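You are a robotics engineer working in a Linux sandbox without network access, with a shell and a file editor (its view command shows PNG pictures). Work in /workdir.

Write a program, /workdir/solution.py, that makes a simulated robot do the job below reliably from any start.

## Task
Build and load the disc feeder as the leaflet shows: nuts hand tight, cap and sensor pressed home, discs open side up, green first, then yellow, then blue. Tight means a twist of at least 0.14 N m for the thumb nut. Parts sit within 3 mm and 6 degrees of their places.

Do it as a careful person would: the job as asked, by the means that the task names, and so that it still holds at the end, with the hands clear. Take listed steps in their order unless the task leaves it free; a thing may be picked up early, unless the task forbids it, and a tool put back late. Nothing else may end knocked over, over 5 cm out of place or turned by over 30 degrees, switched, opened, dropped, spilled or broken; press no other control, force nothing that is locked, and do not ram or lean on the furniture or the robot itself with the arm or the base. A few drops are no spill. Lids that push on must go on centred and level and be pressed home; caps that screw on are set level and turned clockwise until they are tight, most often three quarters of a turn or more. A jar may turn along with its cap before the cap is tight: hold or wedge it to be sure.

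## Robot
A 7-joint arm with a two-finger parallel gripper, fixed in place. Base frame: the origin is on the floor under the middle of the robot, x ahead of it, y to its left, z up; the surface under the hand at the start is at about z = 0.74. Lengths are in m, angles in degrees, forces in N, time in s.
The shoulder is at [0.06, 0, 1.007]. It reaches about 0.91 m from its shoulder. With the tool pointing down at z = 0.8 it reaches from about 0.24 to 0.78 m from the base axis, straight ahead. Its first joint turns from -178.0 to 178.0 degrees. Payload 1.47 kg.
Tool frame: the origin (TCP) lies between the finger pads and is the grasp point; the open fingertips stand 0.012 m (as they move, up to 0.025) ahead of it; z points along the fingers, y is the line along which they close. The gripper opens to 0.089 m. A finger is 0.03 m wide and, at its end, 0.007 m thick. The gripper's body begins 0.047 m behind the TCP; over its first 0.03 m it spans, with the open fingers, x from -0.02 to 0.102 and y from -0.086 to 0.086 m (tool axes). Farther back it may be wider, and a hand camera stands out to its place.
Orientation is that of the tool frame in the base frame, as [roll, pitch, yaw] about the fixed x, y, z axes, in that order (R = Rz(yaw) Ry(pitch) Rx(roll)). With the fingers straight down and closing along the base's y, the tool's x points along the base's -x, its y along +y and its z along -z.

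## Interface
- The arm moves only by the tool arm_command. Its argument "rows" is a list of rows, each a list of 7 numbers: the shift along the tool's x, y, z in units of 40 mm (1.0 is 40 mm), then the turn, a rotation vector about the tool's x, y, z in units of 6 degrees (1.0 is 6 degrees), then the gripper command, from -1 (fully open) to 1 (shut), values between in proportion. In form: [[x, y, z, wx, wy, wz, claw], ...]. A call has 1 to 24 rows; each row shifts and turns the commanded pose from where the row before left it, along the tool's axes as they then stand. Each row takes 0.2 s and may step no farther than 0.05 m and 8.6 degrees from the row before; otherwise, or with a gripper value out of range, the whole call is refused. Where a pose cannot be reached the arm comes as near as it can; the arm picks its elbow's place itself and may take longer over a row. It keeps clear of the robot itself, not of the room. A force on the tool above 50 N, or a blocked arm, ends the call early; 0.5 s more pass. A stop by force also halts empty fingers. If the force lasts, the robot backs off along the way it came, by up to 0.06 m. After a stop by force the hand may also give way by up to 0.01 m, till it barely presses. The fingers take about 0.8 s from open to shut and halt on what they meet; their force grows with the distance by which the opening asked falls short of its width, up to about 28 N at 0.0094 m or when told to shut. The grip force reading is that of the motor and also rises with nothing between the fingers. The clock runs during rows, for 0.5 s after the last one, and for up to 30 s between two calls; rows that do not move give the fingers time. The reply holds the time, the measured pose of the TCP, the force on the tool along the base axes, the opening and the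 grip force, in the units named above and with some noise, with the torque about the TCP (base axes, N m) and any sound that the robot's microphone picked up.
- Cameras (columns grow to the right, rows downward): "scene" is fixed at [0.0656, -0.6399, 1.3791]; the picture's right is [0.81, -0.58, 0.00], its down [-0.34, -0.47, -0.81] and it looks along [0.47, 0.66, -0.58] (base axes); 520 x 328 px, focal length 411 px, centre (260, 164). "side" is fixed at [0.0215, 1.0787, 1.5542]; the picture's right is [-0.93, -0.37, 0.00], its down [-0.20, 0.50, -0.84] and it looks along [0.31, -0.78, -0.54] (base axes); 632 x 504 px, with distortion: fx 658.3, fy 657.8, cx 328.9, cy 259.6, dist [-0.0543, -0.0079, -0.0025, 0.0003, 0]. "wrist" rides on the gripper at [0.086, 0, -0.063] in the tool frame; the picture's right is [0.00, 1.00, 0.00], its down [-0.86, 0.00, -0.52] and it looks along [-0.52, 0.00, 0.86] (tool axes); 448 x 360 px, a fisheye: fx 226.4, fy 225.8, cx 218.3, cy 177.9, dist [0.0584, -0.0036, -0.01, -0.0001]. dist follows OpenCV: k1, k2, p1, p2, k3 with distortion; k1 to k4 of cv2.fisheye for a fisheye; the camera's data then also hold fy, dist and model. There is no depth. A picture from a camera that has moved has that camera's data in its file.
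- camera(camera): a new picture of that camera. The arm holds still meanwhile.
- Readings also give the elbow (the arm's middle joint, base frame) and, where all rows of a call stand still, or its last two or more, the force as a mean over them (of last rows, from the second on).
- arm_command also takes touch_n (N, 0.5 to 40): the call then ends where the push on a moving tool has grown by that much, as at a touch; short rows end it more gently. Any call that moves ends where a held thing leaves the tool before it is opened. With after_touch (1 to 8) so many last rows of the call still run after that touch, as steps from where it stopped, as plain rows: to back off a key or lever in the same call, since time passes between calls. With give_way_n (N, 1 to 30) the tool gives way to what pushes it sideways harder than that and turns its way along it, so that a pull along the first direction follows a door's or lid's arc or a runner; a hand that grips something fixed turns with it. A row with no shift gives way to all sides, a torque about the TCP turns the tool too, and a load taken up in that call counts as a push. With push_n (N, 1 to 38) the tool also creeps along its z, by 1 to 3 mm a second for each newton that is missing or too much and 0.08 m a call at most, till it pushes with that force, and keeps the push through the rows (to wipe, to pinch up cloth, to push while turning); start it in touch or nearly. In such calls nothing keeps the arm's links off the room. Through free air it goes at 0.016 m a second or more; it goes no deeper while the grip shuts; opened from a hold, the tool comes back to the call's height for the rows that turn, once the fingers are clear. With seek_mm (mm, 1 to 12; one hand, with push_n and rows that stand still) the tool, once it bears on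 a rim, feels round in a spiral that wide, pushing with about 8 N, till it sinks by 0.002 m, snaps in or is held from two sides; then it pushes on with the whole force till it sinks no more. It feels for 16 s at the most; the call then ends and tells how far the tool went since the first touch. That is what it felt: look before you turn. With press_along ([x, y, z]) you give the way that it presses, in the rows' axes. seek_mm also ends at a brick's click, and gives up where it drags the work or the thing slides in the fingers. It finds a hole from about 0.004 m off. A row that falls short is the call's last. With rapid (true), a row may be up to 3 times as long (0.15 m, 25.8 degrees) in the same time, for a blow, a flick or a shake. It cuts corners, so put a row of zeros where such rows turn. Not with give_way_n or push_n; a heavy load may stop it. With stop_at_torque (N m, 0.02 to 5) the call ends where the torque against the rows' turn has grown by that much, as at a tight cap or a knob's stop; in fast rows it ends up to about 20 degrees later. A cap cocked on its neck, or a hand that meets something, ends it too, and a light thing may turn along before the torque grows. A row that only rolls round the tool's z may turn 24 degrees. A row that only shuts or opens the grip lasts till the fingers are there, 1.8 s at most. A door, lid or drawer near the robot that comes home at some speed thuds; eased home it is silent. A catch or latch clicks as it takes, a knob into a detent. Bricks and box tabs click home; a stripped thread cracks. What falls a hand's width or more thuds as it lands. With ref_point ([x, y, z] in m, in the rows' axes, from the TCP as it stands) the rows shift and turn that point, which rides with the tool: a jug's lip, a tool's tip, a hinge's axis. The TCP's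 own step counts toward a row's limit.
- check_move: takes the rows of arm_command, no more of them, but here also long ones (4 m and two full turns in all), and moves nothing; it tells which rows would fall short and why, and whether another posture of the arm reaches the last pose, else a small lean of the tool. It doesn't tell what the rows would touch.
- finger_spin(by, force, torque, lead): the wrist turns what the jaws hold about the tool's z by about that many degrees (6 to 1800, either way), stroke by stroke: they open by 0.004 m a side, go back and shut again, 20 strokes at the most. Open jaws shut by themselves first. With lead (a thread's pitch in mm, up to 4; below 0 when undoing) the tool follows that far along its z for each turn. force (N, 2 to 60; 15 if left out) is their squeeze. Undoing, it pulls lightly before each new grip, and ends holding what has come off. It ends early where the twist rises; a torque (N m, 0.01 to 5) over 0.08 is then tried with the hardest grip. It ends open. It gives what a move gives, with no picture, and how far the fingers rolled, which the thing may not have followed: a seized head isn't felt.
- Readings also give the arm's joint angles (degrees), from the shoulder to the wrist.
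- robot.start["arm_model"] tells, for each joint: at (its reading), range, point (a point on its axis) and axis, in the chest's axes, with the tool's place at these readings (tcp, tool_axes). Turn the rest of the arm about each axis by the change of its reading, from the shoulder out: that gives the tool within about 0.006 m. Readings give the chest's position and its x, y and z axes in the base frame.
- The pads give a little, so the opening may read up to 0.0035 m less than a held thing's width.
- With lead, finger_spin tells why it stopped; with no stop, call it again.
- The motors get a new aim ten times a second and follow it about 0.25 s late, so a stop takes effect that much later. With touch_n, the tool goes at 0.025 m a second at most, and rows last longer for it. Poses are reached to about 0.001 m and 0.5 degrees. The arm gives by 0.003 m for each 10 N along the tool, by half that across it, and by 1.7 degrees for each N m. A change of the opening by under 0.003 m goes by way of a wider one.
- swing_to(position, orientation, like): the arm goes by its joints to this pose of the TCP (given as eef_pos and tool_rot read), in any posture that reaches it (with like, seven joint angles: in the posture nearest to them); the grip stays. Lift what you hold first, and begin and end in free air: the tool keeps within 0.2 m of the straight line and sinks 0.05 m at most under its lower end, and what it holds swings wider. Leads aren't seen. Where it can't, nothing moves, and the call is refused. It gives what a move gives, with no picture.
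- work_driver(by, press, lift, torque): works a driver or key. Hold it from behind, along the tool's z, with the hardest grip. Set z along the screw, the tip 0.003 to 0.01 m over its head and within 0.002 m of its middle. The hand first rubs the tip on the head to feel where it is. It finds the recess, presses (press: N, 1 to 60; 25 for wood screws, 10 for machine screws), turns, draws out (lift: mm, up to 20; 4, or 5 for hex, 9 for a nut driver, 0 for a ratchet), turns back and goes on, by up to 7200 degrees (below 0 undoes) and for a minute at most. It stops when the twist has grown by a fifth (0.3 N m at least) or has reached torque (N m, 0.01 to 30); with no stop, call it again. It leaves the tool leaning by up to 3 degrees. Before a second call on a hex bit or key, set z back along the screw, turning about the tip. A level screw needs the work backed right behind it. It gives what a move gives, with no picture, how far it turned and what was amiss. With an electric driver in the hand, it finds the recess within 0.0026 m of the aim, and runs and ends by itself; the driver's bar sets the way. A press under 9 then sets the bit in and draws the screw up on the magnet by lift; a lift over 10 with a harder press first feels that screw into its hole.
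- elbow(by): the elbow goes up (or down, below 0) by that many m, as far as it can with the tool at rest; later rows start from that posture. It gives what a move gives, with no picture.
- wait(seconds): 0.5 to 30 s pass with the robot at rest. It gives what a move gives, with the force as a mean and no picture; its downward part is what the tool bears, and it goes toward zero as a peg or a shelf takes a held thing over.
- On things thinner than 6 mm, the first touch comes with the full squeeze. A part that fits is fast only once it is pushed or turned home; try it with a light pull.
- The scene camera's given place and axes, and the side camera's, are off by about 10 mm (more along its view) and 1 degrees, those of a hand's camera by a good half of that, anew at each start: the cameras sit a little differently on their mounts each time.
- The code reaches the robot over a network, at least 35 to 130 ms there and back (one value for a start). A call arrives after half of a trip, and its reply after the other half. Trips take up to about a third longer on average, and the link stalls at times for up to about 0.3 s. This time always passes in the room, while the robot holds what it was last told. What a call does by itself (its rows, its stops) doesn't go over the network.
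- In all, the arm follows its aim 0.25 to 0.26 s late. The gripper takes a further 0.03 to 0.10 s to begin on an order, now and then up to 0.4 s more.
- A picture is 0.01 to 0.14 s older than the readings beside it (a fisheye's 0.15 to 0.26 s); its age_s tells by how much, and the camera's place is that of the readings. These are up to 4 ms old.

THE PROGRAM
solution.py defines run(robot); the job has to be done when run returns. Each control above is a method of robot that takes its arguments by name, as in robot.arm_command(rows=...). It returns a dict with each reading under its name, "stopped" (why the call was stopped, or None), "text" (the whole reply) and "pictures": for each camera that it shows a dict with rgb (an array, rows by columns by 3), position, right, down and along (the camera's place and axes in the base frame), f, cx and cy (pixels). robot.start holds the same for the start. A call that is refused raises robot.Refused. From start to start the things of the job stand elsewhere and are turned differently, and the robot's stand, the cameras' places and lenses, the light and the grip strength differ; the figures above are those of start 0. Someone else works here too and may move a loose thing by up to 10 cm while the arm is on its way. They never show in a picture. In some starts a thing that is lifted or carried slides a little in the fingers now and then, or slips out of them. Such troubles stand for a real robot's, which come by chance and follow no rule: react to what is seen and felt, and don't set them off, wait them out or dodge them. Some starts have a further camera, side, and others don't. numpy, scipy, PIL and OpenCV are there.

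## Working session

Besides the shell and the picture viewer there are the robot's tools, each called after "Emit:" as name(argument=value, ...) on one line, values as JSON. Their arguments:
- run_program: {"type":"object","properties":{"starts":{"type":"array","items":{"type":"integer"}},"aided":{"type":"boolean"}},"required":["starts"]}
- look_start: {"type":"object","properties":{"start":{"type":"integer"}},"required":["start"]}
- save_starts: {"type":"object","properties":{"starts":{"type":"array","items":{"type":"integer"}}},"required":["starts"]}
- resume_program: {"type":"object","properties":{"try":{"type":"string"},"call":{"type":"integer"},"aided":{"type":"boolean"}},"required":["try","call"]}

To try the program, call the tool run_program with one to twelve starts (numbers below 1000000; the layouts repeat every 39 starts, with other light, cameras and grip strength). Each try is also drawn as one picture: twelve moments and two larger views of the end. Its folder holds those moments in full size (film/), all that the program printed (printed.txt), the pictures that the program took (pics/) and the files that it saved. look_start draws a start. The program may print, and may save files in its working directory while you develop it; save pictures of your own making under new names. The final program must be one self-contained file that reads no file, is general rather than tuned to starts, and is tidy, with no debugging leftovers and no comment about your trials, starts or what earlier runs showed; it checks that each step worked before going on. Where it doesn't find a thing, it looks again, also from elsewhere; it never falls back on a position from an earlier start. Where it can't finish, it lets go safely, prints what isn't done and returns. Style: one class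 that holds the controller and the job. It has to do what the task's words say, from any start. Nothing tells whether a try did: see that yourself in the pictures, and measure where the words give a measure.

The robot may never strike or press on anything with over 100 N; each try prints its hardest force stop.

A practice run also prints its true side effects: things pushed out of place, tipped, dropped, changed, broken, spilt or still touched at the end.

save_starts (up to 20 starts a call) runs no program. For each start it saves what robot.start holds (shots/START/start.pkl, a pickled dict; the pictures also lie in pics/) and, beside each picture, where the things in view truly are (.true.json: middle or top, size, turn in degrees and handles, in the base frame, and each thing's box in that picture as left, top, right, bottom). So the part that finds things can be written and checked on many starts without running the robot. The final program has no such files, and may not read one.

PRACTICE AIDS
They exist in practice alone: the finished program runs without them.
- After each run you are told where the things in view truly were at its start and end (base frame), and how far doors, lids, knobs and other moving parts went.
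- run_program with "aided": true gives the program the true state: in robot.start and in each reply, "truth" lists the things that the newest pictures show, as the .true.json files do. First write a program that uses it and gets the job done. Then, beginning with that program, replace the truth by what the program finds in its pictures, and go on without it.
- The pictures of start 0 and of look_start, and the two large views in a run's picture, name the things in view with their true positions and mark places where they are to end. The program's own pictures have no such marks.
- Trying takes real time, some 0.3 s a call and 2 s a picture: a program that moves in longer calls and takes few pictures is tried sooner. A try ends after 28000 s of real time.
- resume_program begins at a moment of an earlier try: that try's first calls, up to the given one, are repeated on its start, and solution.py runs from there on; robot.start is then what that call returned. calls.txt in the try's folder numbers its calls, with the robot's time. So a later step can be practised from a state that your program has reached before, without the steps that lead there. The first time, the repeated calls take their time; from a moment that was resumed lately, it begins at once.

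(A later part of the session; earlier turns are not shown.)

```bash
cd /workdir && ls && ls dev dev/src && wc -l dev/src/*
```

```text
dev
pics
runs
shots
solution.py
start0
tmp
dev:
an1.py
ba.py
build.sh
crop.py
data.py
debug.py
ed.py
exp1.py
exp2.py
exp3.py
exp4.py
feed0.py
lib0.py
m_base.py
m_base2.py
m_base3.py
m_base4.py
m_parts.py
meas.py
mont.py
ortho.py
refine.py
replay.py
show.py
sol.py
src
src_013
src_020
src_021
stats.py
sum.sh
surv.py
surv_filled.py
t10.py
t11.py
t2.py
t3.py
t4.py
t5.py
t6.py
t7.py
t8.py
t9.py
t_cal.py
t_col.py
t_cyl.py
t_det.py
t_fur.py
t_plan.py
t_surv.py
t_tray.py
t_why.py

dev/src:
1_geometry.py
2_shapes.py
3_vision.py
4_search.py
5_plan.py
6_job.py
   84 dev/src/1_geometry.py
  230 dev/src/2_shapes.py
  185 dev/src/3_vision.py
  173 dev/src/4_search.py
  276 dev/src/5_plan.py
  712 dev/src/6_job.py
 1660 total
```

```bash
cd /workdir && cat dev/src/1_geometry* dev/src/2_shapes* dev/src/3_vision*
```

```text
"""Builds and loads the disc feeder.

The hand camera finds the feeder and the parts by laying edge models on its pictures. Each part is
gripped upright, measured in the fingers, fed onto its seat by feel and checked in a picture. A part
that is out of reach or has fallen over is first stood upright on a tray.

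Lengths are in mm and angles in degrees. A pose is a 4 x 4 matrix. Every thing has its origin at the
middle of its foot. The feeder's x runs along the channel, from the post toward the sensor.
"""
from functools import lru_cache
from itertools import product
from types import SimpleNamespace

import cv2
import numpy as np
from scipy import fft
from scipy.optimize import least_squares
from scipy.spatial import cKDTree
from scipy.spatial.transform import Rotation


# ---------------------------------------------------------------------------------------------- poses

def frame(shift=(0, 0, 0), turn=(0, 0, 0)):
    """The pose with this origin and this rotation vector."""
    pose = np.eye(4)
    pose[:3, :3] = cv2.Rodrigues(np.radians(np.array(turn, float)))[0]
    pose[:3, 3] = shift
    return pose


def level(x, y, z, yaw=0.0):
    return frame((x, y, z), (0, 0, yaw))


def inverse(pose):
    return np.linalg.inv(pose)


def apply(pose, points):
    return np.asarray(points, float) @ pose[:3, :3].T + pose[:3, 3]


def turn_of(pose):
    return Rotation.from_matrix(pose[:3, :3]).as_rotvec(degrees=True)


def yaw_of(pose):
    return np.degrees(np.arctan2(pose[1, 0] - pose[0, 1], pose[0, 0] + pose[1, 1]))


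def lean_of(pose):
    """How far the pose's z is from straight up."""
    return np.degrees(np.arccos(np.clip(pose[2, 2], -1, 1)))


def righting(direction):
    """The least turn that makes a unit vector point straight up."""
    axis = np.array([direction[1], -direction[0] + 1e-12, 0])
    return frame(turn=axis / np.linalg.norm(axis) * np.degrees(np.arccos(np.clip(direction[2], -1, 1))))


def about(point, change):
    """A change of pose made about a point instead of the origin."""
    return frame(point) @ change @ frame(-np.asarray(point))


def wrap(angle):
    return (angle + 180) % 360 - 180


def distance(a, b):
    """The level distance between two poses."""
    return np.hypot(*(a[:2, 3] - b[:2, 3]))


def raised(pose, height):
    return frame((0, 0, height)) @ pose


def spread_over(points, count):
    """So many of the points, taken evenly through the list."""
    return points[np.linspace(0, len(points) - 1, count).astype(int)]


# --------------------------------------------------------------------------------------------- shapes

NO_EDGES = np.zeros((0, 6))


def stroke(start, end):
    """Points along a straight edge, each with the edge's direction: rows of six numbers."""
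    start, end = np.array(start, float), np.array(end, float)
    length = np.linalg.norm(end - start)
    count = int(np.clip(length / 1.2, 1, 150))
    points = start + (end - start) * (np.arange(count)[:, None] + 0.5) / count
    return np.c_[points, np.tile((end - start) / max(length, 1e-9), (count, 1))]


def loop(corners, z):
    return np.vstack([stroke((*a, z), (*b, z)) for a, b in zip(corners, corners[1:] + corners[:1])])


def circle(x, y, radius, z):
    angle = np.linspace(0, 2 * np.pi, max(16, int(5 * radius)), endpoint=False)
    cos, sin = np.cos(angle), np.sin(angle)
    return np.c_[x + radius * cos, y + radius * sin, z + 0 * cos, -sin, cos, 0 * cos]


def rectangle(x0, x1, y0, y1):
    return [(x0, y0), (x1, y0), (x1, y1), (x0, y1)]


def moved(pose, edges):
    return np.c_[apply(pose, edges[:, :3]), edges[:, 3:] @ pose[:3, :3].T]


def solid(pose, half, is_round, bore, edges):
    """A box or a cylinder about its own z, perhaps with a bore along that axis."""
    return SimpleNamespace(pose=pose, inward=inverse(pose), half=np.array(half, float), is_round=is_round,
                           bore=bore, edges=edges)


def block(x0, x1, y0, y1, z0, z1, bore=0, outline=None):
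    outline = rectangle(x0, x1, y0, y1) if outline is None else outline
    edges = [NO_EDGES] + [stroke((*corner, z0), (*corner, z1)) for corner in outline]
    if outline:
        edges += [loop(outline, z0), loop(outline, z1)]
    return solid(frame(((x0 + x1) / 2, (y0 + y1) / 2, (z0 + z1) / 2)),
                 (abs(x1 - x0) / 2, abs(y1 - y0) / 2, (z1 - z0) / 2), False, bore, np.vstack(edges))


def peg(x, y, radius, z0, z1, bore=0, rims=None):
    """An upright cylinder. Its rims, as (radius, z), are its edges."""
    rims = [(r, z) for r in (radius, bore) if r for z in (z0, z1)] if rims is None else rims
    return solid(frame((x, y, (z0 + z1) / 2)), (radius, radius, (z1 - z0) / 2), True, bore,
                 np.vstack([NO_EDGES] + [circle(x, y, r, z) for r, z in rims]))


def rod(x0, x1, z, radius):
    return solid(frame(((x0 + x1) / 2, 0, z), (0, 90, 0)), (radius, radius, (x1 - x0) / 2), True, 0, NO_EDGES)


def surface_of(part, spacing):
    """Points all over a solid."""
    cube = np.stack(np.meshgrid(*[np.linspace(-1, 1, int(2 * h / spacing) + 2) for h in part.half]), -1)
    cube = cube[np.abs(cube).max(-1) == 1]
    if part.is_round:
        cube[:, :2] /= np.maximum(np.hypot(cube[:, 0], cube[:, 1]), 1)[:, None]
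    points = cube * part.half
    return apply(part.pose, points[np.hypot(points[:, 0], points[:, 1]) >= part.bore])


def blot(pose, inner, outer):
    """A dark patch that faces along the pose's z, with points inside and round it on two ellipses."""
    ring = circle(0, 0, 1, 0)[:, :3]
    return pose, ring * (*inner, 0), ring * (*outer, 0)


def shape(solids, marks=(), blots=(), clear=False, spacing=2.0):
    """A model made of solids. Marks are further edges; a clear thing hides nothing."""
    skin = np.random.default_rng(0).permutation(np.vstack([surface_of(part, spacing) for part in solids]))
    return SimpleNamespace(solids=solids, edges=np.vstack([part.edges for part in solids] + list(marks)),
                           blots=blots, skin=skin, clear=clear, low=skin.min(0), high=skin.max(0),
                           reach=np.linalg.norm(skin, axis=1).max())


def outline_from(model, eye):
    """The model's edges with the sides of its round solids as they are seen from this point."""
    edges = [model.edges]
    for part in model.solids:
        if part.is_round:
            x, y, _ = apply(part.inward, eye)
            radius, _, half = part.half
            spread = np.arccos(min(radius / max(np.hypot(x, y), 1e-6), 1))
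            for angle in np.arctan2(y, x) + np.array([spread, -spread]) if spread else ():
                foot = radius * np.cos(angle), radius * np.sin(angle)
                edges.append(moved(part.pose, stroke((*foot, -half), (*foot, half))))
    return np.vstack(edges)


def hides(model, points, eye, margin=-0.15):
    """Which of the points the model hides from the eye, all in the model's frame."""
    hidden = np.zeros(len(points), bool)
    for part in [] if model.clear else model.solids:
        start = apply(part.inward, points)
        ray = apply(part.inward, eye) - start + 1e-9
        half = part.half + margin
        bounds = np.stack([(-half - start) / ray, (half - start) / ray])
        enter, leave = np.maximum(bounds.min(0).max(1), 0), np.minimum(bounds.max(0).min(1), 1)
        if part.is_round:
            square = (ray[:, :2] ** 2).sum(1)
            middle = -(start[:, :2] * ray[:, :2]).sum(1) / square
            chord = np.sqrt(np.maximum(middle ** 2 - ((start[:, :2] ** 2).sum(1) - half[0] ** 2) / square, 0))
            enter, leave = np.maximum(enter, middle - chord), np.minimum(leave, middle + chord)
        hit = enter < leave
        if part.bore:
            widest = np.maximum(*[np.hypot(*(start + ray * t[:, None])[:, :2].T) for t in (enter, leave)])
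            hit &= widest > part.bore - margin
        hidden |= hit
    return hidden


def gap_to(model, points):
    """The distance from each point to the model, below zero inside it."""
    least = np.full(len(points), np.inf)
    for part in model.solids:
        local = np.abs(apply(part.inward, points))
        radial = np.hypot(local[:, 0], local[:, 1])
        if part.is_round:
            local = np.c_[radial, radial * 0, local[:, 2]]
        beyond = local - part.half
        gap = np.linalg.norm(np.maximum(beyond, 0), axis=1) + np.minimum(beyond.max(1), 0)
        least = np.minimum(least, np.maximum(gap, part.bore - radial) if part.bore else gap)
    return least


def clearance(points, things, limit):
    """The least distance from the points to the things (model, pose), up to limit."""
    for model, pose in things:
        local = apply(inverse(pose), points)
        local = local[((local > model.low - limit) & (local < model.high + limit)).all(1)]
        if len(local):
            limit = min(limit, gap_to(model, local).min())
    return limit


def skyline(things, floor, margin=0):
    """A function that gives the greatest height within the margin round each point."""
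    def cells(points):
        return tuple(np.clip(points[..., axis] / 3 + 400, 0, 799).astype(int) for axis in (0, 1))

    heights = np.full((800, 800), floor, np.float32)
    for model, pose in things:
        points = apply(pose, model.skin)
        np.maximum.at(heights, cells(points), points[:, 2].astype(np.float32))
    heights = cv2.dilate(heights, cv2.getStructuringElement(cv2.MORPH_ELLIPSE, (2 * (margin // 3) + 1,) * 2))
    return lambda points: heights[cells(points)]


POST_X, STUD_X, STUD_Y = -133.9, 57.3, 49.05

FEEDER = shape(
    [block(-148.3, 148.3, -64.5, 64.5, 0, 13.9),
     block(-41.8, -36.1, -28.7, 28.7, 13.9, 21, outline=[]), block(143.3, 149.2, -28.7, 28.7, 13.9, 21, outline=[]),
     peg(POST_X, 0, 6.9, 13.9, 38), peg(POST_X, 0, 4, 38, 54.6),
     peg(117.2, 46.17, 3.75, 13.9, 21.5), peg(133, 46.17, 2.56, 13.9, 21.5)]
    + [block(x - 6.8, x + 6.8, -11.8, 11.8, 13.9, 29.3) for x in (-113.85, -56.06)]
    + [block(-41.8, 149.2, side * 21.9, side * 28.7, 13.9, 21, outline=[]) for side in (-1, 1)]
    + [block(28.4, 85.7, side * 21.9, side * 62.7, 13.9, 40.4) for side in (-1, 1)]
    + [block(-90, -67, side * 64.5, side * 86, 0, 6, outline=[]) for side in (-1, 1)]
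    + [peg(STUD_X, side * STUD_Y, 3, 40.4, 63.8) for side in (-1, 1)],
    [loop(rectangle(-83.8, -14.1, -54.85, -41.2), 14.2)]
    + [loop(wall, z) for wall in (rectangle(-41.8, 149.2, -28.7, 28.7), rectangle(-36.1, 143.3, -21.9, 21.9))
       for z in (13.9, 21)])
PUSHER = shape([block(-33, 33, -20.8, 20.8, 0, 23.5,
                      outline=[(-33, -20.8), (33, -20.8), (33, -12), (29, 0), (33, 12), (33, 20.8), (-33, 20.8)]),
                peg(-19, 0, 3.8, 23.5, 36.5)])
CYLINDER = shape([block(x0, x1, -11.8, 11.8, 0.2, 24.2) for x0, x1 in ((-42.5, -29.8), (15.3, 27.7))]
                 + [block(-48, -42.5, -5, 5, 7.5, 16.4, outline=[]), rod(-29.8, 15.3, 12, 10.5), rod(27.7, 47, 12, 3)]
                 + [peg(x, 0, 9.6, 7.5, 16.4, bore=4.4) for x in (-56.5, 56.5)]
                 + [peg(x, 0, 4.2, 24.2, 35, rims=[(4.2, 33.4), (4.2, 35), (2.2, 35)]) for x in (-36.3, 21.6)])
BRIDGE = shape([block(-29.1, 29.1, -63, 63, 0, 7, bore=21.4, outline=[]),
                block(-29.1, 29.1, -63, 63, 7, 16, bore=26.8, outline=[])],
               [block(-29.1, 29.1, -63, 63, 0, 16).edges, circle(0, 0, 26.8, 16), circle(0, 0, 21.4, 0)]
               + [circle(0, y, 3.35, z) for y in (-STUD_Y, STUD_Y) for z in (0, 16)])
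SENSOR = shape([block(-16, 16, -10, 10, 0, 34)],
               [moved(frame(turn=(90, 0, 0)), loop(rectangle(-10, 10, 11, 25.6), 10)),
                circle(-7.9, 0, 4, 0), circle(7.9, 0, 2.8, 0)],
               [blot(frame((0, -10, 18.3), (90, 0, 0)), (7.5, 5.5), (13.5, 11.5))]
               + [blot(frame((x, 0, 0), (180, 0, 0)), (1.5, 1.5), (6, 6)) for x in (-7.9, 7.9)])
CAP = shape([peg(0, 0, 8, 0, 13, rims=[(4.6, 0), (8, 0), (8, 13)]), peg(0, 0, 6.8, 13, 14.6, rims=[(6.8, 14.6)])],
            blots=[blot(frame(turn=(180, 0, 0)), (2, 2), (6.3, 6.3))])
NUT = shape([peg(0, 0, 10.8, 0, 11.9, bore=3.2)])
TUBE = shape([peg(0, 0, 25.1, 0, 79.7, bore=21.3)], clear=True)
DISC = shape([peg(0, 0, 19.8, 0.5, 24, bore=15.2, rims=[(19.8, 0.5), (19.8, 24), (15.2, 24), (15.2, 4.8)]),
              peg(0, 0, 15.5, 0.5, 4.8, rims=[])], blots=[blot(frame((0, 0, 24)), (11, 11), (17.5, 17.5))])
LEAFLET = shape([solid(frame((0, side * 47, 132), (side * 20, 0, 0)), (210, 1.5, 141), False, 0, NO_EDGES)
                 for side in (-1, 1)],
                [loop(rectangle(-210, 210, -96.5, 96.5), 0.5)]
                + [stroke((x, y, 0.5), (x, 0, 265)) for x in (-210, 210) for y in (-96.5, 96.5)], spacing=8)
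LEAFLET_FOOT = shape([block(-210, 210, 0, 14, -4, 2, outline=[])], [stroke((-210, 0, 2), (210, 0, 2))])


def tray(length, width, height):
    x, y = length / 2, width / 2
    return shape([block(-x, x, -y, y, 0, 4, outline=[])]
                 + [block(side * (x - 5), side * x, -y, y, 0, height, outline=[]) for side in (-1, 1)]
                 + [block(-x, x, side * (y - 5), side * y, 0, height, outline=[]) for side in (-1, 1)],
                 [loop(rectangle(1 - x, x - 1, 1 - y, y - 1), height)])


TRAY, DEEP_TRAY = tray(200, 280, 12), tray(220, 280, 30)


def fingertip(gap):
    """How far the fingertips stand ahead of the TCP."""
    return np.sqrt(57 ** 2 - (gap / 2 - 9) ** 2) - 31.8


@lru_cache(None)
def fingers(gap):
    """The fingers with their links at this opening, in the tool's frame."""
    tip, inner = fingertip(gap), gap / 2
    return shape([block(-x, x, side * (inner + y0), side * (inner + y1), tip - back, tip - front, outline=[])
                  for side in (-1, 1) for x, y0, y1, front, back in
                  ((15, 0, 7, 0, 38), (15, 0, 12, 12, 45), (17, -4, 19, 38, 70), (15, 19, 42, 58, 88))], spacing=6)


PALM = shape([block(-20, 20, -52, 52, -77, -47), block(-38, 38, -56, 56, -150, -77), block(-54, -38, -22, 22, -125, -77),
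              block(68, 104, -19, 19, -85, -47), block(38, 84, -10, 10, -125, -70), peg(0, 0, 48, -295, -150)],
             spacing=14)
FOREARM = shape([rod(-200, 30, 0, 46)], spacing=22)


# --------------------------------------------------------------------------------------------- vision

MOUNT = frame((86.2, 0, -63.5), (0, 0, 90)) @ frame(turn=(-31.15, 0, 0))
MOUNT_SLACK = np.array([6, 6, 6, 0.8, 0.8, 0.8])


def make_view(picture, tool, gap):
    """A picture with what is needed to project into it. A hand camera's pose follows from the tool's."""
    axes = Rotation.from_matrix(np.c_[picture['right'], picture['down'], picture['along']])
    return SimpleNamespace(
        image=cv2.GaussianBlur(np.asarray(picture['rgb'], np.float32), (0, 0), 0.5), tool=tool, gap=gap,
        pose=frame(1000 * np.array(picture['position']), axes.as_rotvec(degrees=True)),
        focal=np.array([picture['f'], picture.get('fy', picture['f'])]),
        centre=np.array([picture['cx'], picture['cy']]), dist=picture.get('dist', np.zeros(4)),
        fisheye=picture.get('model') == 'fisheye')


def project(view, points):
    """The pixels of points given in the camera's frame, and which of them lie in the picture."""
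    radial = np.hypot(points[..., 0], points[..., 1]) + 1e-9
    angle = np.minimum(np.arctan2(radial, points[..., 2]), 1.3)
    ray = angle if view.fisheye else np.tan(angle)
    bend = 0
    for factor in view.dist[3::-1] if view.fisheye else view.dist[1::-1]:
        bend = (bend + float(factor)) * ray * ray
    pixels = points[..., :2] * (ray * (1 + bend) / radial)[..., None] * view.focal + view.centre
    height, width = view.image.shape[:2]
    x, y = pixels[..., 0], pixels[..., 1]
    inside = (x > 3) & (x < width - 4) & (y > 3) & (y < (300 if view.fisheye else height - 4))
    return pixels, inside & (angle < (1.05 if view.fisheye else 0.75))


def sample(view, pixels):
    grid = pixels.reshape(len(pixels), -1, 2).astype(np.float32)
    return cv2.remap(view.image, grid, None, cv2.INTER_CUBIC).reshape(*pixels.shape[:-1], 3)


def in_sight(view, points, screens):
    """Which points (base frame) are hidden neither by the fingers nor by the screens (model, pose)."""
    eye, seen = view.pose[:3, 3], np.ones(len(points), bool)
    for model, pose in screens + ([] if view.tool is None else [(fingers(round(view.gap)), view.tool)]):
        ray = eye - points
        share = np.clip(((pose[:3, 3] - points) * ray).sum(1) / (ray * ray).sum(1), 0, 1)
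        near = seen & (np.linalg.norm(points + ray * share[:, None] - pose[:3, 3], axis=1) < model.reach + 2)
        if near.any():
            back = inverse(pose)
            seen[near] = ~hides(model, apply(back, points[near]), apply(back, eye), margin=1.0)
    return seen


def match_edges(view, model, pose, screens, reach):
    """Looks for the model's visible edges in the picture, up to reach pixels to either side.

    Returns the edge points (camera frame), their normals in the picture, how far along these the edge
    was found, and its sharpness.
    """
    to_camera = inverse(view.pose) @ pose
    eye = inverse(to_camera)[:3, 3]
    edges = outline_from(model, eye)
    points = apply(to_camera, edges[:, :3])
    pixels, inside = project(view, points)
    along = project(view, points + edges[:, 3:] @ to_camera[:3, :3].T)[0] - pixels
    scale = np.linalg.norm(along, axis=1)
    keep = np.flatnonzero(inside & (scale > 0.25 * view.focal[0] / np.linalg.norm(points, axis=1)))
    keep = keep[~hides(model, edges[keep, :3], eye)]
    keep = keep[in_sight(view, apply(pose, edges[keep, :3]), screens)]
    if len(keep) < 6:
        return None
    points, pixels, along = points[keep], pixels[keep], along[keep] / scale[keep, None]
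    normal = along[:, ::-1] * (-1, 1)

    pairs = cKDTree(pixels).query_pairs(3.0, output_type='ndarray')
    pairs = np.vstack([pairs, pairs[:, ::-1]])
    aside = np.abs(((pixels[pairs[:, 1]] - pixels[pairs[:, 0]]) * normal[pairs[:, 0]]).sum(1))
    crowded = np.zeros(len(keep), bool)
    crowded[pairs[(aside > 0.7) & (aside < 2.3), 0]] = True

    steps = np.arange(-reach - 1, reach + 1.01, 0.5)
    grid = (pixels[:, None, None] + normal[:, None, None] * steps[:, None, None]
            + along[:, None, None] * np.array([-1, 0, 1])[:, None])
    strip = sample(view, grid)
    profile, steps = strip.mean(2), steps[2:-2]
    slope = np.linalg.norm(profile[:, 2:] - profile[:, :-2], axis=2)
    lengthwise = np.linalg.norm(strip[:, 2:-2, 2] - strip[:, 2:-2, 0], axis=2)
    before, here, after = slope[:, :-2], slope[:, 1:-1], slope[:, 2:]
    peaks = np.maximum(here - 0.6 * lengthwise, 0) * ((here > before) & (here >= after))
    best = np.arange(len(keep)), np.argmax(peaks * np.exp(-(steps / reach) ** 2), axis=1)
    bend = np.minimum(before[best] - 2 * here[best] + after[best], -1e-6)
    offset = steps[best[1]] + np.clip(0.25 * (before[best] - after[best]) / bend, -0.5, 0.5)
    length = np.minimum(scale[keep], 1.5)
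    contrast = peaks[best] / (6 + 0.1 * np.linalg.norm(profile[:, 2:-2][best], axis=1))
    return SimpleNamespace(points=points, normal=normal, offset=offset, weight=length * np.where(crowded, 0.1, 1),
                           length=length * np.where(crowded, 0.5, 1),
                           sharpness=np.minimum(contrast * (3 if model.clear else 1), 1))


def fit(model, start, views, slack, screens=(), reaches=(4, 2.5, 1.5, 1.5), pivot=None, mount_slack=None):
    """Moves a model from start until its edges lie on those in the views.

    slack tells how far it may be off along and about the axes of the pivot, or else its own. With
    mount_slack the hand camera's place on the hand is fitted too, and the views are corrected.
    Returns the pose, the share of the visible edges that were found (support), and the length of the
    edges found less that of those missed (merit).
    """
    stiffness = np.diag(1 / np.r_[slack, np.full(6, 1e-4) if mount_slack is None else mount_slack] ** 2)
    cameras = [view.pose for view in views]
    pivot = start if pivot is None else pivot
    change, result = np.zeros(12), SimpleNamespace(pose=start, support=0.0, merit=0.0)
    for reach in reaches:
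        rows = []
        for view in views:
            found = match_edges(view, model, result.pose, list(screens), reach)
            if found is None:
                continue
            pixels = project(view, found.points)[0]
            pull = np.stack([((project(view, found.points + 0.1 * axis)[0] - pixels) * found.normal).sum(1) * 10
                             for axis in np.eye(3)], axis=1)
            to_pivot = inverse(frame(result.pose[:3, 3] - start[:3, 3]) @ pivot) @ view.pose
            local = pull @ to_pivot[:3, :3].T
            slope = np.c_[local, np.radians(np.cross(apply(to_pivot, found.points), local)),
                          -pull, -np.radians(np.cross(found.points, pull))]
            rows.append((slope, found.offset, found.weight, found.length, found.sharpness))
        if not rows:
            return SimpleNamespace(pose=start, support=0.0, merit=0.0)
        slope, offset, weight, length, sharp = map(np.concatenate, zip(*rows))
        step = np.zeros(12)
        for _ in range(8):
            miss = offset - slope @ step
            trust = weight * sharp ** 2 / (1 + (4 * miss / reach) ** 2)
            step = np.linalg.solve(slope.T @ (slope * trust[:, None]) + stiffness,
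                                   slope.T @ (trust * offset) - stiffness @ change)
        change += step
        match = np.minimum(2 * sharp, 1) * np.exp(-(miss / 0.7) ** 2)
        result = SimpleNamespace(pose=pivot @ frame(change[:3], change[3:6]) @ inverse(pivot) @ start,
                                 support=np.average(match, weights=weight), merit=(match - 0.3) @ length / len(views))
        if mount_slack is not None:
            for view, camera in zip(views, cameras):
                view.pose = camera @ frame(change[6:9], change[9:])
    return result


def colours(view, points, screens=()):
    """The log colours of those points (base frame) that the view shows."""
    pixels, inside = project(view, apply(inverse(view.pose), points))
    inside &= in_sight(view, points, list(screens))
    return np.log(np.maximum(sample(view, pixels), 0) + 10)[inside]


def painter(bench, paint):
    """A function that rates log colours by how like the paint they are.

    A paint is a colour relative to the bench's: the mean and spread of (brightness, red - green,
    blue - green) in logarithms.
    """
    if paint is None:
        return None
    mix = np.array([[1 / 3, 1, 0], [1 / 3, -1, -1], [1 / 3, 0, 1]], np.float32)
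    mean, spread = np.float32(paint[0] + bench @ mix), np.float32(paint[1])
    return lambda colour: np.exp(-(((colour @ mix - mean) / spread) ** 2).sum(-1))


def likeness(model, pose, views, paint, screens):
    """How like the paint the model's visible surface looks in the views, from 0 to 1."""
    if paint is None:
        return 1.0
    points, seen = model.skin[:200], []
    for view in views:
        facing = points[~hides(model, points, apply(inverse(pose), view.pose[:3, 3]))]
        seen.append(colours(view, apply(pose, facing), screens))
    seen = np.vstack(seen)
    return float(paint(seen).mean()) if len(seen) else 0.0



def blot_factor(model, pose, views, screens):
    """Over 1 where the model's blots are seen to be dark in the views, and under 1 where they are not."""
    evidence = 0
    for view, (place, *rings) in product(views, model.blots):
        eye = apply(inverse(pose @ place), view.pose[:3, 3])
        inner, outer = (colours(view, apply(pose @ place, ring), screens).max(1) for ring in rings)
        if min(len(inner), len(outer)) > 10:
            facing = np.clip(4 * eye[2] / np.linalg.norm(eye) - 1, 0, 1)
            evidence += facing * np.clip((np.median(outer) - np.median(inner)) / 0.08 - 1.5, -1, 1)
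    return np.exp(0.8 * evidence / np.sqrt(len(views)))
```

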